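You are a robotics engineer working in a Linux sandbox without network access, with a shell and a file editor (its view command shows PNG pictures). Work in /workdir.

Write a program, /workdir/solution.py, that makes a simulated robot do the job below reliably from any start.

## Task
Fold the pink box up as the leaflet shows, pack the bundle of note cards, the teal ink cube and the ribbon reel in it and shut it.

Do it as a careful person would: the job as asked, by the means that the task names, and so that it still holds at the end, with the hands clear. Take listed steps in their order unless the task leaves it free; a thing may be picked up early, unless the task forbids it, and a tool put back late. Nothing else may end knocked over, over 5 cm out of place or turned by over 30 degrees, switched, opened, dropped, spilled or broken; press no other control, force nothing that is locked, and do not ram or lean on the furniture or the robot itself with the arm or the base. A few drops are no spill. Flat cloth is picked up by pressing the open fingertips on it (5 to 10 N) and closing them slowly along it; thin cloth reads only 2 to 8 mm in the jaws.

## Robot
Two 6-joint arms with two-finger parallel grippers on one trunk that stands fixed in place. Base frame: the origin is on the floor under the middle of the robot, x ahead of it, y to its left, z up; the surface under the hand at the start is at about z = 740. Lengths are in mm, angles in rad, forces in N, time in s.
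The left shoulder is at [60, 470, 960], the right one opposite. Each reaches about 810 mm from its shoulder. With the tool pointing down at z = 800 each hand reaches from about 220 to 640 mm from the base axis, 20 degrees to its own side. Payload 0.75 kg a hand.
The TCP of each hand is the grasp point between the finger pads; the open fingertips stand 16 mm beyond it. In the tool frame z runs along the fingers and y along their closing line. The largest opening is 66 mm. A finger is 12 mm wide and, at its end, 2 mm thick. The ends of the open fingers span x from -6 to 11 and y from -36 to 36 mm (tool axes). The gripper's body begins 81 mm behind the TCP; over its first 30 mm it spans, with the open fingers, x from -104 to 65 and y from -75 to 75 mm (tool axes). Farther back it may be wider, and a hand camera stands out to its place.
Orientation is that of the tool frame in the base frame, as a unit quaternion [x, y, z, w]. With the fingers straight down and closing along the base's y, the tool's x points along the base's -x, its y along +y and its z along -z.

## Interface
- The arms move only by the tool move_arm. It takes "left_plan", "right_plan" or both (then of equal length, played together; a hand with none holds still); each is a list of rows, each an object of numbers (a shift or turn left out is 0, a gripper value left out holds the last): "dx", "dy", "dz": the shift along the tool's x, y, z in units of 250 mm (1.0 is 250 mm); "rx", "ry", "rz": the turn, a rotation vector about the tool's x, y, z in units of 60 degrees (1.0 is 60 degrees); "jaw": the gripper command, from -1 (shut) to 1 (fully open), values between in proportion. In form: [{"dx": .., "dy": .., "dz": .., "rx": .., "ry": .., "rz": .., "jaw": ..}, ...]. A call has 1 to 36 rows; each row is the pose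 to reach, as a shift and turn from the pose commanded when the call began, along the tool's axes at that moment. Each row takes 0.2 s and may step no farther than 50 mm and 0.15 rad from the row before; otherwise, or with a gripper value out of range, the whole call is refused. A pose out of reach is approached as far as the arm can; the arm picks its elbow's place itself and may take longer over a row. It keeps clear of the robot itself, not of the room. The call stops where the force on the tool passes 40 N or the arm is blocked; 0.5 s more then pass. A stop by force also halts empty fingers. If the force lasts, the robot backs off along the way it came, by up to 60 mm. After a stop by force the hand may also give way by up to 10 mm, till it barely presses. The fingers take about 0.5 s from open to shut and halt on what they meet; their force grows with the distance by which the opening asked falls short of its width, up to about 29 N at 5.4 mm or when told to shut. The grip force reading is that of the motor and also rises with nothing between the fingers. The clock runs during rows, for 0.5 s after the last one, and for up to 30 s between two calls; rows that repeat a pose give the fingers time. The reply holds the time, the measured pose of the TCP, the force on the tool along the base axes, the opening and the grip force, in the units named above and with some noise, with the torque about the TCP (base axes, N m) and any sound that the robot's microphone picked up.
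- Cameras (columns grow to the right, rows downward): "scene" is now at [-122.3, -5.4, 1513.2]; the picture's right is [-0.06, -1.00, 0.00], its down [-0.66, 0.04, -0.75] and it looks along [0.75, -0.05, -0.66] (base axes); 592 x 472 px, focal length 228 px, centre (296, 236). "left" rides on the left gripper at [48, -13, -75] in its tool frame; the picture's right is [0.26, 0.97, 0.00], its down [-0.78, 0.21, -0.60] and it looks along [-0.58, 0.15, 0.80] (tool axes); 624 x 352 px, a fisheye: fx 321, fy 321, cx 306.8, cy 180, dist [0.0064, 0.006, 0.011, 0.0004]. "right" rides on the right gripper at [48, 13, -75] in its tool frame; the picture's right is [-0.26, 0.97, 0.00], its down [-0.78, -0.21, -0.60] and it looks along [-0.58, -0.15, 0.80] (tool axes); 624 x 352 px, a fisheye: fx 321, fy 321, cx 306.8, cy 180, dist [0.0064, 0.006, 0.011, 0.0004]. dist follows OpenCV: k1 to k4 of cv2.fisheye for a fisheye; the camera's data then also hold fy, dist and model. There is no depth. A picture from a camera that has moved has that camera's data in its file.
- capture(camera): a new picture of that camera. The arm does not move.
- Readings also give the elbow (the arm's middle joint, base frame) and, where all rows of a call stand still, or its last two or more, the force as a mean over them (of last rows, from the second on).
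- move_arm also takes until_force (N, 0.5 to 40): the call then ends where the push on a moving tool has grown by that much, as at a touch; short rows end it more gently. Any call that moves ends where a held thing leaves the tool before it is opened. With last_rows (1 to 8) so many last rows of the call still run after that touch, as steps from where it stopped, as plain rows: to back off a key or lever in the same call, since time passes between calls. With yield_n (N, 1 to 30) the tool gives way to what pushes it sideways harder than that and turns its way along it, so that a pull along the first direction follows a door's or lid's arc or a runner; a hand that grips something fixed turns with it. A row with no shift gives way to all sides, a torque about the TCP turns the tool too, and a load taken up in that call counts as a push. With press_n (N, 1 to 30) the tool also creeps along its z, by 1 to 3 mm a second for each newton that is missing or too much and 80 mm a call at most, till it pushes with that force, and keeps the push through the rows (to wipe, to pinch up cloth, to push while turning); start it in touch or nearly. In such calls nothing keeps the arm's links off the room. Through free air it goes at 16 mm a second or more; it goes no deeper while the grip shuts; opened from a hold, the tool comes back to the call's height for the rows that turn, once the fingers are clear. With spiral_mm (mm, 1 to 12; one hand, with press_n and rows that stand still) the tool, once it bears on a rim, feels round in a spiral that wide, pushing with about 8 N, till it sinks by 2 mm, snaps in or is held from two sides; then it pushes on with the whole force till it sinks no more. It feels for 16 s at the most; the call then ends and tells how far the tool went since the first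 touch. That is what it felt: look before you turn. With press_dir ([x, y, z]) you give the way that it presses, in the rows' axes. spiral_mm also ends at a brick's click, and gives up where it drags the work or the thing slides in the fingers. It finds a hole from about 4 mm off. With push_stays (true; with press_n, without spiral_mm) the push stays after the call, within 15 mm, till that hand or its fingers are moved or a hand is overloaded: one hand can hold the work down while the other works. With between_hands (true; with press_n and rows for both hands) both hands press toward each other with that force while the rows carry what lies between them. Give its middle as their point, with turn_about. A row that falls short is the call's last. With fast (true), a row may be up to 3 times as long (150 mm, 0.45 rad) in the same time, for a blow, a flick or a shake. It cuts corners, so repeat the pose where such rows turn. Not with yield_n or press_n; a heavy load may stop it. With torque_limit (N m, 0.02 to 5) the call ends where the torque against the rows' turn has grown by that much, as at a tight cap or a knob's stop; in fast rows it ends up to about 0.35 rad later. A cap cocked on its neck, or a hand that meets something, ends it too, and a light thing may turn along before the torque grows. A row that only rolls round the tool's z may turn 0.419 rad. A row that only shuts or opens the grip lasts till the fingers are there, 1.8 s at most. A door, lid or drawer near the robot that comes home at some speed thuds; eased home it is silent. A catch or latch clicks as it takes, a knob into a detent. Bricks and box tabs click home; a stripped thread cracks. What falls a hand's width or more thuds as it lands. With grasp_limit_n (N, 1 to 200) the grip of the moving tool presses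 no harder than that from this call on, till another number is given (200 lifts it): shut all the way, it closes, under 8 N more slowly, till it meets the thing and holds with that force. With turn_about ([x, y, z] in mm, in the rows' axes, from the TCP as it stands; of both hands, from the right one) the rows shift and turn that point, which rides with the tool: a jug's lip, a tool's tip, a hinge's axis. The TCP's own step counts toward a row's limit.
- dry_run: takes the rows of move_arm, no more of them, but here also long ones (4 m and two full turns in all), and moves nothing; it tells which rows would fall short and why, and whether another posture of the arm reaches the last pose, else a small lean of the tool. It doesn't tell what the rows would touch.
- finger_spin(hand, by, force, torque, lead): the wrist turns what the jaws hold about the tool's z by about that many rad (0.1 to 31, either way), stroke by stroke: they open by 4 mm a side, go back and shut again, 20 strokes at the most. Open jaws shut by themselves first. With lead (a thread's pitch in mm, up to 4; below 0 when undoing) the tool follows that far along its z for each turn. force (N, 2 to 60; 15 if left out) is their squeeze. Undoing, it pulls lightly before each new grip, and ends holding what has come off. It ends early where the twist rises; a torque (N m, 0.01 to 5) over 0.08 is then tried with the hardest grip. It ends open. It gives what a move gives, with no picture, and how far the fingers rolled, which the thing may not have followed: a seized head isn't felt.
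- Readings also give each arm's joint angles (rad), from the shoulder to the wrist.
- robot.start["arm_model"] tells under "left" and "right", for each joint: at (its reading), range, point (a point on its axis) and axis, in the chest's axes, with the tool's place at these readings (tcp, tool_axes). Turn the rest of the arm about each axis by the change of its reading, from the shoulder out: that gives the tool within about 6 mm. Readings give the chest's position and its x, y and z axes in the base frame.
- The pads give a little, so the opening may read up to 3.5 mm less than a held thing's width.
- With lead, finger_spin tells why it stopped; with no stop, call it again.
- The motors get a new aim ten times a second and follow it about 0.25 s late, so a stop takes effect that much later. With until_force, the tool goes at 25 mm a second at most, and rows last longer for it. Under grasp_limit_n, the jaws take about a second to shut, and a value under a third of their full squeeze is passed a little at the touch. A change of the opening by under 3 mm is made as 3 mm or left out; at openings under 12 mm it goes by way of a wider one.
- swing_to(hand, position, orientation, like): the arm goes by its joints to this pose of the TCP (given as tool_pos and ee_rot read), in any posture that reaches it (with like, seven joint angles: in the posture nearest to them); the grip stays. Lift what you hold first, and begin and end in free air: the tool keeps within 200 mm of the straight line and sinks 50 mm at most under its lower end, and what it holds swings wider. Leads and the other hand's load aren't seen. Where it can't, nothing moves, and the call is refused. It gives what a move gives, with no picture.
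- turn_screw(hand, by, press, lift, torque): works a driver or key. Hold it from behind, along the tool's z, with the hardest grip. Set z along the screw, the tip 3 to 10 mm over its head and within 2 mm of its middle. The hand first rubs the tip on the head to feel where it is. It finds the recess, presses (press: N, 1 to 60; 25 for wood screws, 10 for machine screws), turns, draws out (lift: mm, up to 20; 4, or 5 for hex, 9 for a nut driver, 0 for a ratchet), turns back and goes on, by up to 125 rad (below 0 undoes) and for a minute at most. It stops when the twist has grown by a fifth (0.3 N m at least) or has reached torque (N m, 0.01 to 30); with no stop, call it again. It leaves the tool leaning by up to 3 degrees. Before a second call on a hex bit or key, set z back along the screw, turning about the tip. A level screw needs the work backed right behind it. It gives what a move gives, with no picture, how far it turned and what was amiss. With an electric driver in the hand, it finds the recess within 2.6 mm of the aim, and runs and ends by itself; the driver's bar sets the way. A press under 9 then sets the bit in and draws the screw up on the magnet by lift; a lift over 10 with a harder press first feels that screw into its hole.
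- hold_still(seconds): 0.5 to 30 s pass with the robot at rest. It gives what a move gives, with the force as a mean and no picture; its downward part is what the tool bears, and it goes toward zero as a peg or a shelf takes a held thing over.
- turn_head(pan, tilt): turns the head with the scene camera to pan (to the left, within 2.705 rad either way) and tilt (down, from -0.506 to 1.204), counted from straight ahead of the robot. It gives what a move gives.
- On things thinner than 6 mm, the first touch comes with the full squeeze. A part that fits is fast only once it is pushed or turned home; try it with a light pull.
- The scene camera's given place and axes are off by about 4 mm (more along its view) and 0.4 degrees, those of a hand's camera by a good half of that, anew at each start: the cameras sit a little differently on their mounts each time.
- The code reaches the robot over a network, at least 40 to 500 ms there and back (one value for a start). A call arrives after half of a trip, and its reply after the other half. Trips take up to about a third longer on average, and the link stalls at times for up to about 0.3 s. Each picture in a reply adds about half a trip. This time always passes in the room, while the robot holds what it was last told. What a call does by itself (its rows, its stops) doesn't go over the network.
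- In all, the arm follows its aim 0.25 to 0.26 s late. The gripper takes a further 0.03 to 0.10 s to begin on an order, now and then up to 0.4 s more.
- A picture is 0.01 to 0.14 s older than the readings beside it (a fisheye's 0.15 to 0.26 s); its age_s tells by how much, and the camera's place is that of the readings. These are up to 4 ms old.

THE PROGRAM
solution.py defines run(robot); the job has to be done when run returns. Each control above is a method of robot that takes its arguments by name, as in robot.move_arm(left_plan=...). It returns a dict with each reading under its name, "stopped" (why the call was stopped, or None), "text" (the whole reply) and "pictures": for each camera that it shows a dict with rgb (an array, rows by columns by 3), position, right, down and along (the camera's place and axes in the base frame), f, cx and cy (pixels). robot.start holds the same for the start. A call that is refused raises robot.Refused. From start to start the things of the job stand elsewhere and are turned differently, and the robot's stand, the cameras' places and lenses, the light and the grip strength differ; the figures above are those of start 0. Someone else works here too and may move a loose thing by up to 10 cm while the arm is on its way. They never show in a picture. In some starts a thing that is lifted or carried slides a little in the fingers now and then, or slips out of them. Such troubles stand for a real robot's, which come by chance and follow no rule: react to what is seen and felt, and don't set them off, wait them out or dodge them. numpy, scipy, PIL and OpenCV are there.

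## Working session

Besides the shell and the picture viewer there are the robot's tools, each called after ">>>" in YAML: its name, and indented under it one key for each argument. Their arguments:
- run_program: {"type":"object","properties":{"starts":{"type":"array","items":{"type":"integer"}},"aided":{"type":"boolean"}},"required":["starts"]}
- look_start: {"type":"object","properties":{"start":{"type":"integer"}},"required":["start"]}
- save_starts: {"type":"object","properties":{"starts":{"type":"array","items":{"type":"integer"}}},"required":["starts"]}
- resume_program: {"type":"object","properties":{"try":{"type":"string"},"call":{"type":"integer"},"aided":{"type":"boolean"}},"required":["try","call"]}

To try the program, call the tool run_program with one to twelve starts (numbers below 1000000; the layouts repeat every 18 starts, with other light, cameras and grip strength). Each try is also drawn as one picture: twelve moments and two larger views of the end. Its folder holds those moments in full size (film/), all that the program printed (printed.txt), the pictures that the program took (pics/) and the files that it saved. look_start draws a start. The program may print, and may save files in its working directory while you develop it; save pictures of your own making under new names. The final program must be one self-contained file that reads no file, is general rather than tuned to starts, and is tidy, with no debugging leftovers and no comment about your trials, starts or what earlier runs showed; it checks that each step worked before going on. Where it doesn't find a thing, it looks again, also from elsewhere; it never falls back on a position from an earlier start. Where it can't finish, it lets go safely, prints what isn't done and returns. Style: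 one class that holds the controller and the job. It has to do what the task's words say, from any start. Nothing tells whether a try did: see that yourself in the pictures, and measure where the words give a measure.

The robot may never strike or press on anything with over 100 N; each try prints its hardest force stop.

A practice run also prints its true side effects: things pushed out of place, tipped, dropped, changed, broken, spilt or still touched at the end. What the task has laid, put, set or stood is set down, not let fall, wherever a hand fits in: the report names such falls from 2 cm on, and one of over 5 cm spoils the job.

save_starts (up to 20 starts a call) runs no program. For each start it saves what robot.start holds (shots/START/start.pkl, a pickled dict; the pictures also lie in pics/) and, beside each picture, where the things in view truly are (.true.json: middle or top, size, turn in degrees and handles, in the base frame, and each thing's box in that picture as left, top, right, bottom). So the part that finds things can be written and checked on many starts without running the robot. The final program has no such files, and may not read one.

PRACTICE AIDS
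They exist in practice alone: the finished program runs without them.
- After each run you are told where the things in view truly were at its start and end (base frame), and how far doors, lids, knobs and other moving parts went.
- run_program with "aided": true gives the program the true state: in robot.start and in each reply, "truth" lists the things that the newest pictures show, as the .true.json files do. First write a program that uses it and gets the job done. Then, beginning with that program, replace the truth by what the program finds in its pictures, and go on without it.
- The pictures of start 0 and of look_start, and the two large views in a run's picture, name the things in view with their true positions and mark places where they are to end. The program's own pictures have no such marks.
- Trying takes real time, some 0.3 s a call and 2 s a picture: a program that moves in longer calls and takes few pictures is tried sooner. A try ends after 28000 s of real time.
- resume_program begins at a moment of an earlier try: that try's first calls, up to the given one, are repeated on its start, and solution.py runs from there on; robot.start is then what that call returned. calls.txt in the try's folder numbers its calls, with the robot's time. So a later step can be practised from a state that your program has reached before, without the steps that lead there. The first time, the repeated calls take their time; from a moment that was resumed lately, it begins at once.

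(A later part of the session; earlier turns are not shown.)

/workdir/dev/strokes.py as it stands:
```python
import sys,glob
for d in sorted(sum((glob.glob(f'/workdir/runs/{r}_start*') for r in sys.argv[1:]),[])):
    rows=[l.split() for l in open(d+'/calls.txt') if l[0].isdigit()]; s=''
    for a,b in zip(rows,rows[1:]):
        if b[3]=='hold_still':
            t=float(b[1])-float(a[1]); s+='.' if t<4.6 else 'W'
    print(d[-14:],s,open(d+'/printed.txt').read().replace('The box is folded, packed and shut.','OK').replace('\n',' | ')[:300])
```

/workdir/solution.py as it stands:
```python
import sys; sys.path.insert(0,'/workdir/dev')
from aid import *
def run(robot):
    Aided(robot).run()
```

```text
truly, at the start (base frame, mm): pink box middle [353.0, -170.0, 741.0], turned -180.0 degrees; bundle of note cards middle [556.0, 158.0, 757.0], turned -77.0 degrees; pink box inside top [353.0, -171.0, 743.0], turned -180.0 degrees; teal ink cube middle [467.0, 137.0, 757.0], turned -77.0 degrees; ribbon reel middle [393.0, 119.0, 757.0], turned -77.0 degrees; folded yellow t-shirt middle [381.0, 361.0, 792.0], turned -90.0 degrees; order board middle [481.0, 140.0, 744.0], turned -77.0 degrees; folded yellow t-shirt middle [387.0, 355.0, 771.0], turned -89.0 degrees; folded yellow t-shirt middle [390.0, 359.0, 750.0], turned -91.0 degrees; pink box inner wall middle [352.0, -2.0, 741.0], turned to -0.0 degrees (shut 90.0, open 0.0); pink box wall top middle [352.0, -31.0, 741.0], turned to -0.0 degrees (shut 90.0, open 0.0); pink box right front ear middle [234.0, -63.0, 741.0], turned to -0.0 degrees (shut 90.0, open 0.0); pink box right side middle [235.0, -170.0, 741.0], turned to 0.0 degrees (shut 90.0, open 0.0); pink box front wall middle [352.0, -61.0, 741.0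], turned to -0.0 degrees (shut 90.0, open 0.0); pink box left front ear middle [470.0, -62.0, 741.0], turned to -0.0 degrees (shut 90.0, open 0.0); pink box right back ear middle [235.0, -278.0, 741.0], turned to 0.0 degrees (shut 90.0, open 0.0)
truly, at the end (base frame, mm): pink box middle [348.0, -87.0, 741.0], turned 178.0 degrees; bundle of note cards middle [380.0, -77.0, 751.0], turned 178.0 degrees; teal ink cube middle [313.0, -54.0, 751.0], turned 178.0 degrees; folded yellow t-shirt middle [381.0, 361.0, 792.0], turned -90.0 degrees; folded yellow t-shirt middle [387.0, 355.0, 771.0], turned -89.0 degrees; folded yellow t-shirt middle [390.0, 359.0, 750.0], turned -91.0 degrees; pink box leaflet middle [692.0, -411.0, 873.0], turned -98.0 degrees; order board middle [480.0, 140.0, 744.0], turned -76.0 degrees; teal letter peg middle [407.0, -817.0, 762.0], turned -90.0 degrees; purple letter peg middle [473.0, -817.0, 762.0], turned -90.0 degrees; brown letter peg middle [407.0, -857.0, 762.0], turned -90.0 degrees; pink box lid middle [348.0, -94.0, 792.0], turned to 94.1 degrees (shut 90.0, open 0.0); yellow letter peg middle [473.0, -857.0, 762.0], turned -90.0 degrees; pink box wall top middle [352.0, -9.0, 795.0], turned to 80.5 degrees (shut 90.0, open 0.0); pink box right front ear middle [289.0, -6.0, 768.0], turned to 89.6 degrees (shut 90.0, open 0.0); pink box front wall middle [352.0, -5.0, 768.0], turned to 89.5 degrees (shut 90.0, open 0.0)
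truly, parts that move: pink box inner wall turns from 90 (shut) to 0 (open) degrees: -0 at the start, -1.1 to 109.3 on the way, 98.6 at the end; pink box wall top turns from 90 (shut) to 0 (open) degrees: -0 at the start, -1.1 to 97.2 on the way, 80.5 at the end; pink box right front ear turns from 90 (shut) to 0 (open) degrees: -0 at the start, -27.9 to 147.7 on the way, 89.6 at the end; pink box right side turns from 90 (shut) to 0 (open) degrees: 0 at the start, 0 to 146.8 on the way, 89.6 at the end; pink box front wall turns from 90 (shut) to 0 (open) degrees: -0 at the start, -1.9 to 90.5 on the way, 89.5 at the end; pink box left front ear turns from 90 (shut) to 0 (open) degrees: -0 at the start, -19.3 to 145.5 on the way, 89.6 at the end; pink box right back ear turns from 90 (shut) to 0 (open) degrees: 0 at the start, -27.9 to 147.4 on the way, 89.5 at the end; pink box back wall turns from 90 (shut) to 0 (open) degrees: -0 at the start, -0.9 to 90.5 on the way, 87.7 at the end
fold up a side: a pose was out of reach
The box is folded, packed and shut.

start 134: the program ran to its end; ended at 1220 s after 530 calls; force stops 0; side effects: none; picture: runs/094_start134/film.png
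truly, at the start (base frame, mm): pink box middle [418.0, -72.0, 741.0], turned 173.0 degrees; bundle of note cards middle [489.0, 217.0, 757.0], turned -92.0 degrees; pink box inside top [418.0, -74.0, 743.0], turned 173.0 degrees; teal ink cube middle [397.0, 220.0, 757.0], turned -92.0 degrees; ribbon reel middle [321.0, 222.0, 757.0], turned -92.0 degrees; pink box right side middle [300.0, -58.0, 741.0], turned to 0.0 degrees (shut 90.0, open 0.0); pink box right back ear middle [288.0, -165.0, 741.0], turned to 0.0 degrees (shut 90.0, open 0.0); pink box right front ear middle [313.0, 49.0, 741.0], turned to -0.0 degrees (shut 90.0, open 0.0); order board middle [411.0, 219.0, 744.0], turned -92.0 degrees; pink box back wall middle [405.0, -180.0, 741.0], turned to -0.0 degrees (shut 90.0, open 0.0); pink box inner wall middle [438.0, 94.0, 741.0], turned to -0.0 degrees (shut 90.0, open 0.0); pink box wall top middle [434.0, 65.0, 741.0], turned to -0.0 degrees (shut 90.0, open 0.0); pink box front wall middle [431.0, 35.0, 741.0], turned to -0.0 degrees (shut 90.0, open 0.0); pink box right lid wing middle [286.0, -272.0, 741.0], turned to 0.0 degrees (shut 90.0, open 0.0); pink box lid middle [393.0, -282.0, 741.0], turned to 0.0 degrees (shut 90.0, open 0.0); pink box left side middle [535.0, -86.0, 741.0], turned to 0.0 degrees (shut 90.0, open 0.0)
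truly, at the end (base frame, mm): pink box middle [343.0, -81.0, 741.0], turned -179.0 degrees; bundle of note cards middle [373.0, -70.0, 751.0], turned -179.0 degrees; teal ink cube middle [308.0, -49.0, 751.0], turned -178.0 degrees; folded yellow t-shirt middle [431.0, 461.0, 792.0], turned -90.0 degrees; folded yellow t-shirt middle [437.0, 455.0, 771.0], turned -89.0 degrees; folded yellow t-shirt middle [440.0, 459.0, 750.0], turned -91.0 degrees; order board middle [411.0, 219.0, 744.0], turned -92.0 degrees; teal letter peg middle [457.0, -717.0, 762.0], turned -90.0 degrees; purple letter peg middle [523.0, -717.0, 762.0], turned -90.0 degrees; brown letter peg middle [457.0, -758.0, 762.0], turned -90.0 degrees; yellow letter peg middle [523.0, -758.0, 762.0], turned -90.0 degrees; red letter peg middle [457.0, -798.0, 762.0], turned -90.0 degrees; letter rack middle [490.0, -798.0, 749.0], turned -90.0 degrees; grey letter peg middle [523.0, -798.0, 762.0], turned -90.0 degrees; pink letter peg middle [457.0, -838.0, 762.0], turned -90.0 degrees; pink box leaflet middle [735.0, -310.0, 873.0], turned -99.0 degrees
truly, parts that move: pink box right side turns from 90 (shut) to 0 (open) degrees: 0 at the start, 0 to 147.3 on the way, 89.6 at the end; pink box right back ear turns from 90 (shut) to 0 (open) degrees: 0 at the start, -29.6 to 148 on the way, 89.5 at the end; pink box right front ear turns from 90 (shut) to 0 (open) degrees: -0 at the start, -29.6 to 147.8 on the way, 89.6 at the end; pink box back wall turns from 90 (shut) to 0 (open) degrees: -0 at the start, -0.3 to 90.5 on the way, 87.7 at the end; pink box inner wall turns from 90 (shut) to 0 (open) degrees: -0 at the start, -1.4 to 109.3 on the way, 98.9 at the end; pink box wall top turns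 from 90 (shut) to 0 (open) degrees: -0 at the start, -0.3 to 97.3 on the way, 81.2 at the end; pink box front wall turns from 90 (shut) to 0 (open) degrees: -0 at the start, -2.7 to 90.8 on the way, 89.6 at the end; pink box right lid wing turns from 90 (shut) to 0 (open) degrees: 0 at the start, 0 to 153.1 on the way, 89.4 at the end
The box is folded, packed and shut.

start 135: the program ran to its end; ended at 1649 s after 613 calls; force stops 0; side effects: none; picture: runs/094_start135/film.png
truly, at the start (base frame, mm): pink box middle [447.0, -171.0, 741.0], turned -166.0 degrees; bundle of note cards middle [493.0, 171.0, 757.0], turned -89.0 degrees; pink box inside top [447.0, -172.0, 743.0], turned -166.0 degrees; teal ink cube middle [401.0, 170.0, 757.0], turned -89.0 degrees; ribbon reel middle [325.0, 169.0, 757.0], turned -89.0 degrees; pink box right front ear middle [306.0, -96.0, 741.0], turned to -0.0 degrees (shut 90.0, open 0.0); pink box right side middle [332.0, -200.0, 741.0], turned to 0.0 degrees (shut 90.0, open 0.0); pink box front wall middle [420.0, -66.0, 741.0], turned to -0.0 degrees (shut 90.0, open 0.0); pink box wall top middle [412.0, -37.0, 741.0], turned to -0.0 degrees (shut 90.0, open 0.0); pink box inner wall middle [405.0, -8.0, 741.0], turned to -0.0 degrees (shut 90.0, open 0.0); pink box right back ear middle [359.0, -304.0, 741.0], turned to 0.0 degrees (shut 90.0, open 0.0); folded yellow t-shirt middle [431.0, 361.0, 792.0], turned -90.0 degrees; order board middle [415.0, 170.0, 744.0], turned -89.0 degrees; pink box left front ear middle [534.0, -37.0, 741.0], turned to -0.0 degrees (shut 90.0, open 0.0); pink box back wall middle [474.0, -275.0, 741.0], turned to -0.0 degrees (shut 90.0, open 0.0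); folded yellow t-shirt middle [437.0, 355.0, 771.0], turned -89.0 degrees
truly, at the end (base frame, mm): pink box middle [343.0, -70.0, 741.0], turned 180.0 degrees; bundle of note cards middle [375.0, -57.0, 751.0], turned 179.0 degrees; teal ink cube middle [309.0, -37.0, 751.0], turned 177.0 degrees; folded yellow t-shirt middle [431.0, 361.0, 792.0], turned -90.0 degrees; folded yellow t-shirt middle [437.0, 355.0, 771.0], turned -89.0 degrees; folded yellow t-shirt middle [440.0, 360.0, 750.0], turned -91.0 degrees; order board middle [415.0, 170.0, 744.0], turned -89.0 degrees; teal letter peg middle [457.0, -817.0, 762.0], turned -90.0 degrees; pink box leaflet middle [752.0, -462.0, 873.0], turned -92.0 degrees; pink box wall top middle [343.0, 8.0, 795.0], turned to 80.1 degrees (shut 90.0, open 0.0); purple letter peg middle [523.0, -817.0, 762.0], turned -90.0 degrees; pink box front wall middle [343.0, 11.0, 768.0], turned to 89.6 degrees (shut 90.0, open 0.0); pink box right front ear middle [281.0, 9.0, 768.0], turned to 89.6 degrees (shut 90.0, open 0.0); pink box lid middle [343.0, -77.0, 792.0], turned to 94.1 degrees (shut 90.0, open 0.0); pink box inner wall middle [343.0, 4.0, 770.0], turned to 99.0 degrees (shut 90.0, open 0.0); brown letter peg middle [457.0, -857.0, 762.0], turned -90.0 degrees
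truly, parts that move: pink box right front ear turns from 90 (shut) to 0 (open) degrees: -0 at the start, -27.9 to 147.3 on the way, 89.6 at the end; pink box right side turns from 90 (shut) to 0 (open) degrees: 0 at the start, 0 to 146.9 on the way, 89.6 at the end; pink box front wall turns from 90 (shut) to 0 (open) degrees: -0 at the start, -2.1 to 90.6 on the way, 89.6 at the end; pink box wall top turns from 90 (shut) to 0 (open) degrees: -0 at the start, -0.7 to 97.1 on the way, 80.1 at the end; pink box inner wall turns from 90 (shut) to 0 (open) degrees: -0 at the start, -1.4 to 109.2 on the way, 99 at the end; pink box right back ear turns from 90 (shut) to 0 (open) degrees: 0 at the start, -27.9 to 146 on the way, 89.5 at the end; pink box left front ear turns from 90 (shut) to 0 (open) degrees: -0 at the start, -16.5 to 145.5 on the way, 89.6 at the end; pink box back wall turns from 90 (shut) to 0 (open) degrees: -0 at the start, -0.4 to 90.5 on the way, 87.7 at the end
lift the front wall: the panel does not come up
The box is folded, packed and shut.

start 136: the program ran to its end; ended at 1399 s after 548 calls; force stops 0; side effects: none; picture: runs/094_start136/film.png
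truly, at the start (base frame, mm): pink box middle [367.0, -301.0, 741.0], turned 176.0 degrees; bundle of note cards middle [473.0, 83.0, 757.0], turned -86.0 degrees; pink box inside top [367.0, -302.0, 743.0], turned 176.0 degrees; teal ink cube middle [381.0, 77.0, 757.0], turned -86.0 degrees; ribbon reel middle [305.0, 72.0, 757.0], turned -86.0 degrees; pink box front wall middle [374.0, -192.0, 741.0], turned to -0.0 degrees (shut 90.0, open 0.0); order board middle [395.0, 78.0, 744.0], turned -86.0 degrees; pink box wall top middle [376.0, -163.0, 741.0], turned to -0.0 degrees (shut 90.0, open 0.0); pink box right front ear middle [256.0, -186.0, 741.0], turned to -0.0 degrees (shut 90.0, open 0.0); pink box inner wall middle [378.0, -133.0, 741.0], turned to -0.0 degrees (shut 90.0, open 0.0); pink box right side middle [249.0, -293.0, 741.0], turned to 0.0 degrees (shut 90.0, open 0.0); pink box left front ear middle [492.0, -201.0, 741.0], turned to -0.0 degrees (shut 90.0, open 0.0); pink box left side middle [485.0, -308.0, 741.0], turned to 0.0 degrees (shut 90.0, open 0.0); folded yellow t-shirt middle [381.0, 311.0, 792.0], turned -90.0 degrees; pink box back wall middle [361.0, -409.0, 741.0], turned to -0.0 degrees (shut 90.0, open 0.0); pink box right back ear middle [243.0, -400.0, 741.0], turned to 0.0 degrees (shut 90.0, open 0.0)
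truly, at the end (base frame, mm): pink box middle [350.0, -86.0, 741.0], turned 179.0 degrees; bundle of note cards middle [382.0, -75.0, 751.0], turned -180.0 degrees; teal ink cube middle [314.0, -53.0, 751.0], turned 178.0 degrees; folded yellow t-shirt middle [381.0, 311.0, 792.0], turned -90.0 degrees; folded yellow t-shirt middle [387.0, 305.0, 771.0], turned -89.0 degrees; folded yellow t-shirt middle [390.0, 310.0, 750.0], turned -91.0 degrees; pink box back wall middle [349.0, -169.0, 768.0], turned to 87.7 degrees (shut 90.0, open 0.0); order board middle [396.0, 77.0, 744.0], turned -86.0 degrees; pink box leaflet middle [759.0, -502.0, 873.0], turned -90.0 degrees; pink box lid middle [350.0, -93.0, 791.0], turned to 94.7 degrees (shut 90.0, open 0.0); teal letter peg middle [407.0, -867.0, 762.0], turned -90.0 degrees; pink box wall top middle [351.0, -7.0, 795.0], turned to 79.9 degrees (shut 90.0, open 0.0)
truly, parts that move: pink box front wall turns from 90 (shut) to 0 (open) degrees: -0 at the start, -1.7 to 90.5 on the way, 89.6 at the end; pink box wall top turns from 90 (shut) to 0 (open) degrees: -0 at the start, -0.3 to 97.5 on the way, 79.9 at the end; pink box right front ear turns from 90 (shut) to 0 (open) degrees: -0 at the start, -27.9 to 146 on the way, 89.6 at the end; pink box inner wall turns from 90 (shut) to 0 (open) degrees: -0 at the start, -1.5 to 109 on the way, 99.2 at the end; pink box right side turns from 90 (shut) to 0 (open) degrees: 0 at the start, 0 to 146.8 on the way, 89.7 at the end; pink box left front ear turns from 90 (shut) to 0 (open) degrees: -0 at the start, -35.5 to 144.9 on the way, 89.6 at the end; pink box left side turns from 90 (shut) to 0 (open) degrees: 0 at the start, 0 to 148.6 on the way, 90 at the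 end; pink box back wall turns from 90 (shut) to 0 (open) degrees: -0 at the start, -0.4 to 90.5 on the way, 87.7 at the end
The box is folded, packed and shut.

start 137: the program ran to its end; ended at 1125 s after 486 calls; force stops 0; side effects: none; picture: runs/094_start137/film.png
truly, at the start (base frame, mm): pink box middle [363.0, -128.0, 741.0], turned -166.0 degrees; bundle of note cards middle [544.0, 159.0, 757.0], turned -107.0 degrees; pink box inside top [364.0, -130.0, 743.0], turned -166.0 degrees; teal ink cube middle [456.0, 185.0, 757.0], turned -107.0 degrees; ribbon reel middle [383.0, 207.0, 757.0], turned -107.0 degrees; pink box right front ear middle [223.0, -53.0, 741.0], turned to -0.0 degrees (shut 90.0, open 0.0); pink box front wall middle [337.0, -23.0, 741.0], turned to -0.0 degrees (shut 90.0, open 0.0); pink box right side middle [249.0, -157.0, 741.0], turned to 0.0 degrees (shut 90.0, open 0.0); pink box inner wall middle [322.0, 34.0, 741.0], turned to -0.0 degrees (shut 90.0, open 0.0); pink box wall top middle [329.0, 6.0, 741.0], turned to -0.0 degrees (shut 90.0, open 0.0); pink box right back ear middle [275.0, -262.0, 741.0], turned to 0.0 degrees (shut 90.0, open 0.0); pink box back wall middle [390.0, -233.0, 741.0], turned to -0.0 degrees (shut 90.0, open 0.0); pink box left front ear middle [451.0, 5.0, 741.0], turned to -0.0 degrees (shut 90.0, open 0.0); pink box left side middle [478.0, -99.0, 741.0], turned to 0.0 degrees (shut 90.0, open 0.0); order board middle [469.0, 181.0, 744.0], turned -107.0 degrees; folded yellow t-shirt middle [381.0, 411.0, 792.0], turned -90.0 degrees
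truly, at the end (base frame, mm): pink box middle [351.0, -79.0, 741.0], turned 179.0 degrees; bundle of note cards middle [383.0, -67.0, 751.0], turned -179.0 degrees; teal ink cube middle [317.0, -46.0, 751.0], turned 178.0 degrees; folded yellow t-shirt middle [381.0, 411.0, 792.0], turned -90.0 degrees; folded yellow t-shirt middle [387.0, 405.0, 771.0], turned -89.0 degrees; folded yellow t-shirt middle [390.0, 409.0, 750.0], turned -91.0 degrees; order board middle [469.0, 181.0, 744.0], turned -107.0 degrees; teal letter peg middle [407.0, -767.0, 762.0], turned -90.0 degrees; purple letter peg middle [473.0, -767.0, 762.0], turned -90.0 degrees; brown letter peg middle [407.0, -807.0, 762.0], turned -90.0 degrees; yellow letter peg middle [473.0, -807.0, 762.0], turned -90.0 degrees; pink box leaflet middle [732.0, -369.0, 873.0], turned -100.0 degrees; red letter peg middle [407.0, -847.0, 762.0], turned -90.0 degrees; pink box wall top middle [352.0, -1.0, 795.0], turned to 79.7 degrees (shut 90.0, open 0.0); grey letter peg middle [473.0, -847.0, 762.0], turned -90.0 degrees; pink box lid middle [351.0, -87.0, 792.0], turned to 94.1 degrees (shut 90.0, open 0.0)
truly, parts that move: pink box right front ear turns from 90 (shut) to 0 (open) degrees: -0 at the start, -27.9 to 145.4 on the way, 89.6 at the end; pink box front wall turns from 90 (shut) to 0 (open) degrees: -0 at the start, -3.7 to 90.8 on the way, 89.6 at the end; pink box right side turns from 90 (shut) to 0 (open) degrees: 0 at the start, 0 to 146.5 on the way, 89.6 at the end; pink box inner wall turns from 90 (shut) to 0 (open) degrees: -0 at the start, -1.2 to 110.3 on the way, 99.4 at the end; pink box wall top turns from 90 (shut) to 0 (open) degrees: -0 at the start, -0.3 to 97.4 on the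 way, 79.7 at the end; pink box right back ear turns from 90 (shut) to 0 (open) degrees: 0 at the start, -27.9 to 146.3 on the way, 89.5 at the end; pink box back wall turns from 90 (shut) to 0 (open) degrees: -0 at the start, -1.8 to 90.5 on the way, 87.7 at the end; pink box left front ear turns from 90 (shut) to 0 (open) degrees: -0 at the start, -18.6 to 143 on the way, 89.6 at the end
The box is folded, packed and shut.

start 144: the program ran to its end; ended at 1183 s after 524 calls; force stops 0; side effects: none; picture: runs/094_start144/film.png
truly, at the start (base frame, mm): pink box middle [361.0, -77.0, 741.0], turned 179.0 degrees; bundle of note cards middle [596.0, 139.0, 757.0], turned -103.0 degrees; pink box inside top [361.0, -78.0, 743.0], turned 179.0 degrees; teal ink cube middle [506.0, 159.0, 757.0], turned -103.0 degrees; ribbon reel middle [432.0, 176.0, 757.0], turned -103.0 degrees; folded yellow t-shirt middle [431.0, 411.0, 792.0], turned -90.0 degrees; folded yellow t-shirt middle [437.0, 405.0, 771.0], turned -89.0 degrees; pink box inner wall middle [363.0, 91.0, 741.0], turned to -0.0 degrees (shut 90.0, open 0.0); order board middle [520.0, 156.0, 744.0], turned -103.0 degrees; folded yellow t-shirt middle [440.0, 409.0, 750.0], turned -91.0 degrees; pink box wall top middle [363.0, 61.0, 741.0], turned to -0.0 degrees (shut 90.0, open 0.0); pink box right side middle [243.0, -75.0, 741.0], turned to -0.0 degrees (shut 90.0, open 0.0); pink box right back ear middle [242.0, -183.0, 741.0], turned to 0.0 degrees (shut 90.0, open 0.0); pink box front wall middle [363.0, 32.0, 741.0], turned to -0.0 degrees (shut 90.0, open 0.0); pink box back wall middle [360.0, -185.0, 741.0], turned to -0.0 degrees (shut 90.0, open 0.0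); pink box left front ear middle [481.0, 29.0, 741.0], turned to -0.0 degrees (shut 90.0, open 0.0)
truly, at the end (base frame, mm): pink box middle [353.0, -90.0, 741.0], turned 177.0 degrees; bundle of note cards middle [382.0, -78.0, 751.0], turned 177.0 degrees; teal ink cube middle [318.0, -58.0, 751.0], turned 177.0 degrees; folded yellow t-shirt middle [431.0, 411.0, 792.0], turned -90.0 degrees; folded yellow t-shirt middle [437.0, 405.0, 771.0], turned -89.0 degrees; folded yellow t-shirt middle [440.0, 409.0, 750.0], turned -91.0 degrees; teal letter peg middle [457.0, -767.0, 762.0], turned -90.0 degrees; purple letter peg middle [523.0, -767.0, 762.0], turned -90.0 degrees; order board middle [520.0, 156.0, 744.0], turned -103.0 degrees; brown letter peg middle [457.0, -807.0, 762.0], turned -90.0 degrees; yellow letter peg middle [523.0, -807.0, 762.0], turned -90.0 degrees; pink box lid middle [352.0, -97.0, 792.0], turned to 94.1 degrees (shut 90.0, open 0.0); red letter peg middle [457.0, -847.0, 762.0], turned -90.0 degrees; pink box leaflet middle [764.0, -376.0, 873.0], turned -76.0 degrees; pink box wall top middle [356.0, -11.0, 795.0], turned to 79.9 degrees (shut 90.0, open 0.0); letter rack middle [490.0, -847.0, 749.0], turned -90.0 degrees
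truly, parts that move: pink box inner wall turns from 90 (shut) to 0 (open) degrees: -0 at the start, -1.5 to 109 on the way, 99.2 at the end; pink box wall top turns from 90 (shut) to 0 (open) degrees: -0 at the start, -0.2 to 97.1 on the way, 79.9 at the end; pink box right side turns from 90 (shut) to 0 (open) degrees: -0 at the start, -0 to 146.4 on the way, 89.6 at the end; pink box right back ear turns from 90 (shut) to 0 (open) degrees: 0 at the start, -27.9 to 146.9 on the way, 89.6 at the end; pink box front wall turns from 90 (shut) to 0 (open) degrees: -0 at the start, -2.6 to 90.8 on the way, 89.6 at the end; pink box back wall turns from 90 (shut) to 0 (open) degrees: -0 at the start, -0.6 to 90.5 on the way, 87.7 at the end; pink box left front ear turns from 90 (shut) to 0 (open) degrees: -0 at the start, -17 to 144.7 on the way, 89.6 at the end; pink box right front ear turns from 90 (shut) to 0 (open) degrees: -0 at the start, -27.9 to 147.5 on the way, 89.6 at the end
The box is folded, packed and shut.
```

```bash
cd /workdir; cp dev/packer.py dev/old/packer_094.py; grep -v '#D$' dev/packer.py > solution.py; for d in runs/094_start*; do echo "$(basename $d) $(grep -- '--- END 17' $d/log.txt | grep -o 'sum=[0-9]*') $(grep -A7 'tuck>shove' $d/log.txt | grep -E 'shut>tuck:|>shut:118|tuck>shove' | tail -7 | sed -E 's/^[0-9]+ [^|]*\| ([lr]) -?[0-9]+ (-?[0-9]+ -?[0-9]+).*\| [0-9]+ -?[0-9]+ -?[0-9]+/\1 \2/' | tr '\n' ';' | sed -E 's/(rbe|lbe|iw|wt|rfe|lfe|rlw|llw)=[0-9]+ ?//g')"; done; grep -n "STEP 1 " -A75 runs/094_start141/log.txt | cut -c1-190 | grep -v "park\|travel"
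```

```text
094_start131 sum=178 l 65 60 l=82;l 78 62 lf=93;r -43 67 ;r -43 62 l=84;r -42 57 l=90 lf=89;r -42 55 l=92 lf=88;l 98 192 ;
094_start132 sum=178 l 64 63 bw=87 l=79;l 77 64 lf=93;r -43 68 ;r -42 63 l=83;r -41 59 l=88 lf=91;r -42 56 l=92 lf=87;l 100 188 ;
094_start133 sum=178 l 64 60 bw=88 l=80;l 76 65 lf=93;r -43 68 ;r -43 62 l=82;r -42 58 lf=91 l=87 ;r -43 54 lf=88 l=92;l 99 188 ;
094_start134 sum=177 l 63 62 bw=87 l=79 lf=111;l 77 63 lf=95;r -44 67 ;r -44 62 l=83 lf=93;r -43 56 l=90 lf=89;r -43 54 l=94 lf=86;l 98 189 ;
094_start135 sum=177 l 65 63 l=79;l 78 64 bw=87 lf=93 l=81;r -43 67 ;r -42 63 l=82;r -42 58 lf=90 l=89;r -42 55 lf=87 l=92;l 99 188 ;
094_start136 sum=178 l 64 61 bw=88 l=80 lf=107;l 77 65 lf=93;r -44 67 ;r -42 63 l=84;r -42 57 l=92 lf=88;r -43 54 l=95 lf=85;l 97 190 ;
094_start137 sum=178 l 65 62 bw=87 lf=100 l=80;l 78 64 lf=93;r -44 66 ;r -42 63 l=84;r -41 58 lf=89 l=90;r -42 55 lf=86 l=94;l 99 188 ;
094_start138 sum=178 l 65 60 l=82;l 78 63 lf=93;r -44 67 ;r -43 62 l=84;r -43 57 lf=90 l=90;r -43 54 lf=87 l=93;l 97 189 ;
094_start141 sum=178 l 65 62 l=81 lf=101;l 78 65 lf=93;r -43 66 ;r -43 62 l=85;r -43 56 l=93 lf=87;r -43 55 bw=88 l=95 lf=85;l 98 190 ls=90;
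094_start144 sum=177 l 65 63 l=80;l 77 65 lf=93;r -42 66 ;r -42 64 l=82;r -42 60 l=87 lf=91;r -42 56 l=91 lf=88;l 97 191 ;
094_start150 sum=178 l 65 61 bw=87 l=81;l 78 63 lf=93;r -43 66 ;r -44 62 l=85;r -44 57 l=91 lf=89;r -44 56 l=93 lf=87;l 98 190 ;
094_start152 sum=177 l 65 61 lf=106 l=81;l 78 64 bw=86 lf=93;r -43 67 ;r -42 64 l=82;r -42 59 lf=90 l=88;r -42 56 lf=88 l=92;l 98 191 ;
6:4 === STEP 1 measure the arms []
8-7 calibrate>settle>drag:764 LOOK  s176/176 l62/62 err [-5.6 -4.   0.1] 
10-10 calibrate>settle>drag:764 LOOK  s154/154 r46/50 err [-4.9 -3.5  0.2] 
11-11 calibrate>settle>drag:766 | l -2 159 62 e -2 -1 2 F -16 7 -2 g0.0 | 379 -216 -29 
12-12 calibrate>settle>drag>land>feel:486 | l -0 159 17 e -0 -1 4 F -8 4 -0 g0.0 | 379 -216 -29 
13-13 calibrate>settle>drag>land>feel:489 | l 2 158 10 e 2 -2 7 F -5 1 10 g0.0 | 380 -217 -29 
14-13 LAND 4.6
15-14 calibrate>settle>drag:766 | r 1 -199 62 e 1 1 2 F 3 1 -0 g0.0 | 380 -217 -29 
16-15 calibrate>settle>drag>land>feel:486 | r -2 -200 14 e -2 -0 1 F -3 -6 -2 g0.0 | 380 -217 -29 
17-16 calibrate>settle>drag>land>feel:489 | r 0 -199 4 e 0 1 2 F -6 -3 17 g0.0 | 380 -217 -29 
18-16 LAND 0.5
19-17 calibrate>settle>drag:771 | l -1 161 6 e -1 1 -0 F 24 -10 -2 g0.0 | r -1 -200 4 e -1 -0 1 F -1 0 -9 g0.0 | 379 -216 -29 
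20-18 calibrate>settle>drag:771 | l -12 166 6 e -2 1 -0 F 24 -10 -1 g0.0 | r 19 -186 4 e 0 2 0 F -7 -5 4 g0.0 | 376 -210 -28 
21-19 calibrate>settle>drag:771 | l -22 170 6 e -1 1 0 F 23 -9 -1 g0.0 | r 38 -174 5 e 1 1 1 F -7 -5 4 g0.0 | 373 -204 -27 
22-20 calibrate>settle>drag:771 | l -32 175 6 e -1 0 0 F 21 -10 -1 g0.0 | r 57 -162 5 e 1 1 0 F -8 -6 4 g0.0 | 370 -198 -26 
23-21 calibrate>settle>drag:771 | l -42 179 6 e -1 0 -0 F 19 -9 -1 g0.0 | r 75 -151 5 e 0 0 0 F -7 -6 3 g0.0 | 367 -191 -25 
24-22 calibrate>settle>drag:771 | l -53 184 6 e -2 0 0 F 20 -8 -2 g0.0 | r 93 -138 4 e -0 1 -1 F -8 -6 4 g0.0 | 364 -184 -24 
25-23 calibrate>settle>drag:771 | l -63 189 6 e -1 0 0 F 18 -8 -1 g0.0 | r 112 -124 4 e -0 3 -0 F -9 -6 5 g0.0 | 365 -179 -22 
26-24 calibrate>settle>drag>rise:458 | l -64 190 112 e -1 1 2 F 3 -1 -2 g0.0 | 365 -179 -22 
27-25 calibrate>settle>drag>rise:458 | r 112 -122 112 e -0 2 2 F 3 4 0 g0.0 | 365 -179 -22 
30-28 calibrate>settle:744 SURVEY  s187/189 err [-5.2 -5.7  0.6] 
32-31 calibrate>settle>drag:764 LOOK  s173/173 l81/82 err [-5.5 -5.3  0.4] 
34-34 calibrate>settle>drag:764 LOOK  s152/154 r42/44 err [-4.9 -5.2  0.6] 
35-35 calibrate>settle>drag:766 | l -2 160 59 e -2 0 -1 F 2 -2 -1 g0.0 | 365 -179 -22 
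36-36 calibrate>settle>drag>land>feel:486 | l -1 160 13 e -1 -0 0 F -2 2 -2 g0.0 | 365 -179 -22 
37-37 calibrate>settle>drag>land>feel:489 | l 0 159 6 e 0 -1 2 F -17 10 10 g0.0 | 366 -181 -22 
38-37 LAND 0.2
39-38 calibrate>settle>drag:766 | r 2 -199 60 e 2 1 0 F 1 3 -2 g0.0 | 366 -181 -22 
40-39 calibrate>settle>drag>land>feel:486 | r 0 -200 15 e 0 -0 2 F -2 -1 -0 g0.0 | 366 -181 -22 
41-40 calibrate>settle>drag>land>feel:489 | r 1 -199 3 e 1 1 2 F -5 -8 18 g0.0 | 366 -181 -22 
42-40 LAND -0.2
43-41 calibrate>settle>drag:771 | l -0 160 6 e -0 -0 -0 F 17 -9 -2 g0.0 | r 0 -200 4 e 0 0 1 F 3 4 -8 g0.0 | 366 -181 -22 
44-42 calibrate>settle>drag:771 | l -3 162 6 e -2 1 -0 F 18 -11 -1 g0.0 | r 20 -195 4 e 0 -0 1 F -8 -5 3 g0.0 | 365 -179 -21 
45-43 calibrate>settle>drag:771 | l -4 162 6 e -1 0 0 F 16 -8 -0 g0.0 | r 40 -190 4 e -0 -1 -0 F -8 -4 4 g0.0 | 365 -178 -21 
46-44 calibrate>settle>drag:771 | l -6 163 6 e -1 0 0 F 19 -11 -2 g0.0 | r 59 -184 4 e -2 1 -0 F -10 -6 8 g0.0 | 366 -177 -20 
47-45 calibrate>settle>drag:771 | l -8 164 6 e -1 0 -0 F 17 -10 -1 g0.0 | r 79 -178 4 e -1 1 0 F -11 -5 7 g0.0 | 370 -177 -19 
48-46 calibrate>settle>drag:771 | l -10 165 6 e -1 0 0 F 17 -11 -2 g0.0 | r 99 -173 4 e -2 1 -0 F -10 -5 8 g0.0 | 373 -177 -17 
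49-47 calibrate>settle>drag:771 | l -12 166 6 e -1 -0 -0 F 18 -11 -1 g0.0 | r 119 -167 4 e -2 2 0 F -10 -5 7 g0.0 | 377 -178 -15 
50-48 calibrate>settle>drag>rise:458 | l -10 166 112 e 1 -0 2 F 2 -0 -2 g0.0 | 378 -178 -15 
51-49 calibrate>settle>drag>rise:458 | r 119 -167 110 e -0 0 -0 F -4 -1 -2 g0.0 | 378 -178 -15 
54-52 calibrate>settle:744 SURVEY  s205/206 err [-5.8 -5.5 -0.1] 
56-55 calibrate>settle>drag:764 LOOK  s186/186 l102/103 err [-5.5 -5.3 -0.2] 
58-58 calibrate>settle>drag:764 LOOK  s167/169 r54/54 err [-5.8 -5.3 -0.1] 
59-59 calibrate>settle>drag:766 | l -3 161 58 e -3 1 -2 F -10 6 -2 g0.0 | 378 -178 -15 
60-60 calibrate>settle>drag>land>feel:486 | l -2 160 11 e -2 -0 -2 F 3 -3 -2 g0.0 | 378 -178 -15 
61-61 calibrate>settle>drag>land>feel:489 | l 1 159 6 e 1 -1 2 F -12 10 12 g0.0 | 378 -180 -15 
62-61 LAND -0.0
63-62 calibrate>settle>drag:766 | r -1 -199 61 e -1 1 1 F -1 -0 -2 g0.0 | 379 -180 -15 
64-63 calibrate>settle>drag>land>feel:486 | r -1 -200 13 e -1 0 0 F -5 -1 -3 g0.0 | 379 -180 -15 
65-64 calibrate>settle>drag>land>feel:489 | r -0 -200 4 e -0 0 3 F -8 -4 22 g0.0 | 379 -181 -15 
66-64 LAND 0.5
67-65 calibrate>settle>drag:771 | l -0 160 6 e -0 0 0 F 15 -10 -4 g0.0 | r -0 -200 4 e -0 -0 0 F -1 -1 -6 g0.0 | 379 -180 -15 
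68-66 calibrate>settle>drag:771 | l -2 162 6 e -1 1 -0 F 13 -7 -3 g0.0 | r 23 -195 4 e 1 1 -0 F -11 -4 6 g0.0 | 380 -179 -14 
69-67 calibrate>settle>drag:771 | l -3 162 6 e -1 1 -0 F 16 -12 -1 g0.0 | r 45 -192 3 e -0 1 -0 F -13 -6 12 g0.0 | 386 -180 -12 
70-68 calibrate>settle>drag:771 | l -4 162 6 e -1 1 -0 F 11 -7 -1 g0.0 | r 67 -187 4 e -0 2 0 F -12 -3 8 g0.0 | 391 -180 -10 
71-69 calibrate>settle>drag:771 | l -5 163 6 e -2 1 0 F 12 -9 -3 g0.0 | r 90 -184 4 e -0 1 -0 F -11 -3 8 g0.0 | 396 -181 -8 
72-70 calibrate>settle>drag>rise:458 | l -3 161 113 e 3 -1 3 F 4 -4 -0 g0.0 | 396 -181 -8 
73-71 calibrate>settle>drag>rise:458 | r 93 -183 112 e 2 1 2 F 3 2 -1 g0.0 | 396 -181 -8 
76-74 calibrate>settle:744 SURVEY  s252/254 err [-5.5 -5.2 -0.3] 
78-77 calibrate>settle>drag:764 LOOK  s231/233 l139/143 err [-5.4 -5.1 -0.3] 
80-80 calibrate>settle>drag:764 LOOK  s209/214 r71/73 err [-5.4 -4.8 -0.3] 
81-81 calibrate>settle>drag:766 | l -2 160 58 e -2 -0 -2 F 2 -3 -2 g0.0 | 396 -181 -8 
```

```bash
cd /workdir; for d in runs/085_start* runs/094_start*; do echo "$(basename $d) drags $(grep -c 'drag>rise' $d/log.txt | awk '{print $1/2}') : $(grep 'drag>rise.*| r ' $d/log.txt | sed -E 's/.*\| ([0-9]+ -?[0-9]+ -?[0-9]+).*/\1/' | tr '\n' ';') from $(grep -m1 'drag' -A3 $d/log.txt | grep -o '| [0-9]* -\?[0-9]* -\?[0-9]* *$' | head -1)"; done; grep -n "drag:7[67]" runs/085_start123/log.txt | grep -v LOOK | cut -c1-190 | head -20; diff <(sed -n '/def drag/,/def slide/p' dev/old/packer_084.py) <(sed -n '/def drag/,/def slide/p' dev/packer.py)
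```

```text
085_start114 drags 3 : 387 -202 12;406 -193 4;412 -189 1; from | 357 -197 31 
085_start120 drags 3 : 415 -177 4;416 -189 1;414 -186 -1; from | 354 5 24 
085_start121 drags 2 : 413 -177 -1;416 -179 0; from | 381 -105 -11 
085_start122 drags 2 : 419 -186 5;414 -183 2; from | 453 -196 11 
085_start123 drags 2 : 413 -187 -3;413 -185 -1; from | 379 -216 -29 
085_start124 drags 1 : 413 -183 0; from | 421 -158 -2 
085_start125 drags 1 : 420 -192 3; from | 456 -222 13 
085_start126 drags 1 : 402 -186 -2; from | 361 -77 -1 
085_start127 drags 1 : 413 -180 2; from | 363 -120 10 
085_start128 drags 2 : 414 -186 -1;416 -184 -1; from | 440 -148 -10 
085_start129 drags 1 : 416 -178 3; from | 428 -132 12 
085_start130 drags 1 : 410 -178 0; from | 409 -77 1 
094_start131 drags 1 : 415 -184 1; from | 409 -114 4 
094_start132 drags 4 : 365 -199 24;378 -196 14;400 -190 5;407 -187 2; from | 356 -197 31 
094_start133 drags 1 : 405 -187 -2; from | 353 -170 0 
094_start134 drags 1 : 415 -177 -1; from | 418 -72 -7 
094_start135 drags 3 : 425 -185 7;419 -185 4;416 -184 3; from | 447 -171 14 
094_start136 drags 2 : 412 -207 -1;415 -196 0; from | 367 -301 -4 
094_start137 drags 1 : 411 -187 3; from | 363 -128 14 
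094_start138 drags 2 : 415 -179 5;415 -185 2; from | 354 5 24 
094_start141 drags 6 : 365 -179 -22;378 -178 -15;396 -181 -8;410 -181 -4;412 -182 -2;407 -184 -3; from | 379 -216 -29 
094_start144 drags 2 : 401 -183 -2;404 -186 -2; from | 361 -77 -1 
094_start150 drags 4 : 371 -195 19;390 -189 8;402 -187 3;409 -189 -1; from | 357 -197 31 
094_start152 drags 2 : 415 -175 0;412 -181 -1; from | 418 -72 -7 
11:11 calibrate>settle>drag:766 | l -3 160 65 e -3 0 5 F -15 6 -2 g0.0 | 379 -216 -29 
15:14 calibrate>settle>drag:766 | r 2 -200 63 e 2 -0 3 F 1 3 0 g0.0 | 381 -218 -29 
21:18 calibrate>settle>drag:772 | l -20 171 11 e 0 0 0 F -19 9 4 g0.0 | r 39 -177 3 e 0 0 0 F 3 2 2 g0.2 | 396 -204 -20 
32:30 calibrate>settle>drag:766 | l 1 158 61 e 1 -2 1 F 8 -5 -2 g0.0 | 396 -204 -20 
36:33 calibrate>settle>drag:766 | r 0 -200 61 e 0 -0 1 F -1 -1 -1 g0.0 | 396 -204 -20 
40:36 calibrate>settle>drag:772 | l -45 169 6 e 3 -1 0 F 19 -11 -2 g0.0 | r 74 -165 3 e -1 3 1 F -11 -4 6 g0.0 | 412 -187 -4 
130:138 side>settle>drag:766 | l -1 157 63 e -1 -3 3 F 9 -12 -1 g0.0 | 411 -189 -6 
134:141 side>settle>drag:766 | r -0 -201 61 e -0 -1 1 F -6 -2 -3 g0.0 | 412 -190 -6 
138:144 side>settle>drag:772 | l -16 162 6 e 3 -2 0 F 17 -13 -2 g0.0 | r 18 -192 2 e -1 2 -0 F -12 -3 8 g0.0 | 413 -185 -1 
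2,3c2,3
<         """Slides the flat blank under the fingertips of both hands."""
<         spots, routes = {}, {}
---
>         """Slides the flat blank under the fingertips of both hands, in short legs that follow the table's height."""
>         spots, ways = {}, {}
10,15c10,18
<             height = self.land(hand, *spot, CARD)
<             end = self.from_base((*np.add(place, spot), height))[0]
<             way = end - (*spot, height)
<             routes[hand] = [(None, None, None, -7 * UP),
<                             (end, None, None, 3 * way / (np.linalg.norm(way) + 2) - 7 * UP)]
<         self.move(**routes, step=8)
---
>             self.land(hand, *spot, CARD)
>             ways[hand] = self.from_base((*np.add(place, spot), 0))[0] - (*spot, 0)
>         for share in np.linspace(0, 1, 2 + int(max(map(np.linalg.norm, ways.values())) / 24)):
>             ends = {hand: (*spots[hand], self.tip(hand)[2]) + share * way for hand, way in ways.items()}
>             self.move(step=8, **{hand: [(ends[hand], None, None, 3 * way / (np.linalg.norm(way) + 2) - 7 * UP)]
>                                  for hand, way in ways.items()})
>             # A fingertip that drops or lags has slid off the blank.
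>             if share and any(np.linalg.norm((self.tip(hand) - ends[hand]) * (1, 1, 3)) > 7 for hand in HANDS):
>                 break
```

```bash
cd /workdir; grep -B7 -A3 "TROUBLE" runs/094_start133/log.txt | cut -c1-200; echo; awk '/STEP 8/,/END 8/' runs/094_start135/log.txt | cut -c1-150 | grep -v "park\|travel\|wait" | head -48; python3 dev/strokes.py 094
```

```text
119 side>hold:800 | r 30 24 5 e 0 -1 -0 F 2 4 8 g0.0 | 401 -185 -4 
120 side>lift>travel:472 | l -157 63 57 e 0 3 -3 F -3 11 -3 g66.0 | 401 -186 -4 
122 side>lift:835 LOOK  s182/185 l!86/144 err [2.6 6.4 1. ] lbe=-11/-6
123 side>lift>stroke:815 | l -157 61 24 e -0 1 -1 F -1 1 -2 g66.0 | 401 -186 -4 
124 side>lift>stroke>land>feel:486 | l -154 59 10 e 0 -1 0 F 3 -6 -1 g66.0 | 401 -186 -4 
125 !! left hand out of reach, approached as far as the arm can: row 2 (row 2: the arm would meet the robot's body; short by 4.0 mm and 0.0 rad)
125 side>lift>stroke>land>feel:489 | l -155 60 8 e 0 0 0 F -4 9 4 g66.0 | 401 -186 -4 
125 TROUBLE a pose was out of reach
126 >let_go:1209 grip | l -155 60 8 e 0 0 -0 F -3 8 4 g66.0 | 401 -186 -4 
127 let_go>rise:458 | l -154 59 110 e 1 -1 -0 F 2 -6 -0 g66.0 | 401 -186 -4 
128 >let_go:1209 grip | r 29 23 6 e -1 -3 1 F 5 4 11 g14.3 | 405 -184 -4 

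290 === STEP 8 lift the front wall []
294 front>hold:799 LOOK  s250/252 err [ 5.8 -3.9 -0.1] 
295 front>hold>land>feel:486 | r -1 -12 12 e -1 -2 -1 F 1 -0 -1 g0.0 | 404 -179 0 
296 front>hold>land>feel:489 | r 0 -10 5 e 0 0 2 F -6 -6 14 g0.0 | 404 -179 0 
296 LAND 0.0
297 front>hold:800 | r -0 -11 5 e -0 -1 0 F 9 6 7 g0.0 | 404 -180 0 
300 front>lift:835 LOOK  s241/244 l52/52 err [ 6.6 -3.8  0.1] 
301 front>lift>stroke:815 | l -9 204 27 e 1 -2 2 F 3 -6 -1 g65.6 | 403 -180 0 
302 front>lift>stroke>land>feel:486 | l -11 203 11 e -1 0 1 F -5 6 -2 g65.6 | 403 -181 0 
303 front>lift>stroke>land>feel:489 | l -10 204 1 e 0 1 2 F -8 13 13 g66.0 | 403 -181 1 
303 LAND -0.3
304 front>lift>stroke:817 | r -1 -11 5 e -1 -2 0 F 2 -4 16 g0.0 | 403 -181 0 
305 front>lift>stroke:818 | l -10 195 1 e 0 1 -0 F -9 18 8 g66.0 | 403 -181 0 
306 front>lift>stroke:819 | l -11 192 1 e -1 -1 0 F -2 8 0 g66.0 | 403 -181 1 
307 front>lift>stroke:822 | l -11 192 2 e -1 -1 -1 F 0 5 -8 g66.0 | 403 -181 1 
308 front>lift>stroke:822 | l -11 192 4 e -1 -1 -1 F -2 8 -10 g66.0 | 403 -181 1 fw=2
309 front>lift>stroke:822 | l -10 178 49 e -0 -2 4 F -2 8 -7 g66.0 | 403 -181 0 fw=13 wt=14 iw=13
311 front>lift>stroke:824 | r -1 -11 5 e -1 -2 0 F -4 -2 14 g0.0 | 403 -181 0 
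312 front>lift>stroke:825 | l -8 205 55 e 2 -1 1 F 3 -4 -1 g65.6 | 403 -181 0 
314 front>lift:835 LOOK  s239/244 l51/52 err [ 6.5 -3.4  0. ] 
315 front>lift>stroke:815 | l -11 206 25 e -1 0 -0 F -6 7 -2 g65.6 | 403 -181 0 
316 front>lift>stroke>land>feel:486 | l -10 202 11 e 0 -1 1 F -2 5 -2 g65.6 | 403 -181 0 
317 front>lift>stroke>land>feel:489 | l -10 204 1 e -0 1 1 F -2 4 14 g66.0 | 403 -181 0 
317 LAND -0.6
318 front>lift>stroke:817 | r -1 -10 5 e -1 -2 -0 F 1 -3 17 g0.0 | 403 -181 0 
319 front>lift>stroke:818 | l -10 195 1 e 0 2 0 F -9 17 7 g66.0 | 403 -181 0 
320 front>lift>stroke:819 | l -12 192 1 e -2 -1 0 F 1 5 -0 g66.0 | 403 -181 0 
321 front>lift>stroke:822 | l -12 192 1 e -2 -1 -1 F 6 -1 -8 g66.0 | 403 -181 0 
322 front>lift>stroke:822 | l -11 192 3 e -1 -0 -2 F 4 2 -9 g66.0 | 403 -181 0 
323 front>lift>stroke:822 | l -15 173 51 e -5 -7 6 F 0 1 -7 g65.6 | 403 -181 0 
325 front>lift>stroke:824 | r -1 -10 5 e -1 -2 -0 F 2 0 13 g0.0 | 403 -181 0 
326 front>lift>stroke:825 | l -10 204 56 e 0 -2 1 F 3 -5 -2 g65.6 | 403 -181 0 
328 front>lift:835 LOOK  s239/244 l51/51 err [ 6.7 -3.7 -0.2] 
329 front>lift>stroke:815 | l -11 207 24 e -1 1 -1 F 0 0 -1 g65.6 | 403 -181 0 
330 front>lift>stroke>land>feel:486 | l -10 204 10 e -0 1 -0 F -2 3 -2 g65.6 | 403 -181 0 
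331 front>lift>stroke>land>feel:489 | l -10 203 1 e -0 0 2 F -5 8 12 g66.0 | 403 -181 0 
331 LAND -0.4
332 front>lift>stroke:817 | r -1 -10 5 e -1 -2 -0 F 1 -3 16 g0.0 | 403 -181 0 
333 front>lift>stroke:818 | l -10 195 1 e -0 2 0 F -10 17 7 g66.0 | 403 -181 0 
334 front>lift>stroke:819 | l -12 192 1 e -2 -1 0 F -5 15 1 g66.0 | 403 -181 0 
335 front>lift>stroke:822 | l -12 192 2 e -2 -1 -1 F 1 8 -10 g66.0 | 403 -181 0 
336 front>lift>stroke:822 | l -12 192 5 e -2 -0 -0 F -1 7 -9 g66.0 | 403 -181 0 
337 front>lift>stroke:822 | l -11 178 49 e -1 -2 4 F -2 10 -6 g66.0 | 403 -181 0 fw=13 wt=14 iw=14
339 front>lift>stroke:824 | r -1 -10 5 e -1 -2 -0 F 3 1 12 g0.0 | 403 -181 0 
340 front>lift>stroke:825 | l -9 205 55 e 1 -1 1 F 1 -1 -2 g65.6 | 403 -181 0 
342 front>lift:835 LOOK  s238/243 l51/52 err [ 6.7 -3.9 -0.2] 
343 front>lift>stroke:815 | l -10 206 24 e -0 0 -1 F -3 3 -2 g65.6 | 403 -181 0 
344 front>lift>stroke>land>feel:486 | l -10 204 9 e 0 1 -1 F -4 6 -2 g65.6 | 403 -181 0 
s/094_start131 ..W..WWWWW..WWWWWW OK | 
s/094_start132 ..W..WWWWW......WWWWWW measure the arms: the box does not go to its place | OK | 
s/094_start133 ..W..WWWWW......WWWWWW fold up a side: a pose was out of reach | OK | 
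s/094_start134 ..W..WWWWW....WWWWWW OK | 
s/094_start135 ..W..WWWWW.......WWWWWW lift the front wall: the panel does not come up | OK | 
s/094_start136 ..WW..WWWWW...WWWWWW OK | 
s/094_start137 ..W..WWWWW..WWWWWW OK | 
s/094_start138 ..W..WWWWW..WWWWWW pack the bundle of note cards: stopped in row 7 (left hand): the held thing left the tool; the commanded pose is now the measured one | OK | 
s/094_start141 ..W..WWWWW....WWWWWW measure the arms: the box does not go to its place | pack the ribbon reel: the ribbon reel is not in the left hand | OK | 
s/094_start144 ..W..WWWWW...WWWWWW OK | 
s/094_start150 ..W..WWWWW....WWWWWW OK | 
s/094_start152 ..W..WWWWW...WWWWWW OK | 
```

```bash
cd /workdir; for d in runs/08[0-5]_start* runs/094_start*; do [ -f $d/log.txt ] && echo "$(basename $d) sidedrag $(grep -c 'side>settle>drag>rise' $d/log.txt) slides $(grep -c 'ear>settle>slide>rise\|front>settle>slide>rise' $d/log.txt) near: $(awk '/STEP 3/,/END 3/' $d/log.txt | grep -m1 'side>lift.*LOOK' | grep -o 'err \[[^]]*\]') $(awk '/STEP 3/,/END 3/' $d/log.txt | grep -m1 'side>lift>stroke:' | grep -o '| [0-9]* -[0-9]* -\?[0-9]*' | tail -1)"; done | tail -28
```

```text
083_start28 sidedrag 0 slides 1 near: err [0.2 2.  0.1] | 409 -196 -3
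083_start29 sidedrag 0 slides 1 near: err [-1.2 -0.2 -0.2] | 406 -186 -1
083_start32 sidedrag 0 slides 0 near: err [ 0.2  1.  -0.3] | 409 -185 0
083_start34 sidedrag 2 slides 0 near: err [-1.7  0.5  0.5] | 414 -187 -2
085_start114 sidedrag 0 slides 0 near: err [-0.6  1.2 -0.2] | 408 -191 -1
085_start120 sidedrag 2 slides 1 near: err [-0.5 -2.2 -0.3] | 413 -188 -1
085_start121 sidedrag 2 slides 0 near: err [-2.4 -7.6 -1.3] | 417 -178 0
085_start122 sidedrag 0 slides 1 near: err [-0.8  0.7 -1. ] | 411 -187 -1
085_start123 sidedrag 2 slides 0 near: err [ 2.2 -4.1 -0.5] | 414 -185 -1
085_start124 sidedrag 0 slides 1 near: err [-0.8  1.2 -0.1] | 408 -183 -3
085_start125 sidedrag 0 slides 1 near: err [-4.3 -2.7 -0.4] | 416 -192 -1
085_start126 sidedrag 0 slides 1 near: err [3.9 1.4 0.4] | 399 -185 -4
085_start127 sidedrag 0 slides 0 near: err [-1.6 -0.9 -0.5] | 409 -180 -1
085_start128 sidedrag 2 slides 0 near: err [-3.3 -3.9 -0.3] | 416 -185 -1
085_start129 sidedrag 0 slides 0 near: err [-0.9 -2.5 -0.3] | 413 -178 0
085_start130 sidedrag 0 slides 1 near: err [ 1.2 -2.1 -0.7] | 406 -179 -3
094_start131 sidedrag 0 slides 1 near: err [-2.5 -1.6 -1. ] | 411 -187 -1
094_start132 sidedrag 0 slides 0 near: err [ 0.3  1.2 -0.2] | 405 -186 0
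094_start133 sidedrag 0 slides 1 near: err [2.6 6.4 1. ] | 401 -186 -4
094_start134 sidedrag 0 slides 1 near: err [ 2.9 -1.9 -0.2] | 411 -177 -3
094_start135 sidedrag 0 slides 1 near: err [ 5.  -4.2 -0.7] | 413 -186 0
094_start136 sidedrag 0 slides 1 near: err [-0.4  2.5  0. ] | 413 -196 -3
094_start137 sidedrag 0 slides 0 near: err [-0.4  1.  -0.4] | 406 -189 0
094_start138 sidedrag 0 slides 0 near: err [-0.7 -3.1 -1. ] | 410 -186 -1
094_start141 sidedrag 2 slides 1 near: err [ 0.1 -3.2 -0.2] | 406 -185 -3
094_start144 sidedrag 2 slides 0 near: err [3.5 1.8 0.2] | 404 -186 -2
094_start150 sidedrag 2 slides 0 near: err [-0.4  2.1  0.2] | 408 -189 -1
094_start152 sidedrag 2 slides 0 near: err [ 3.6 -2.5  0.1] | 412 -181 -2
```

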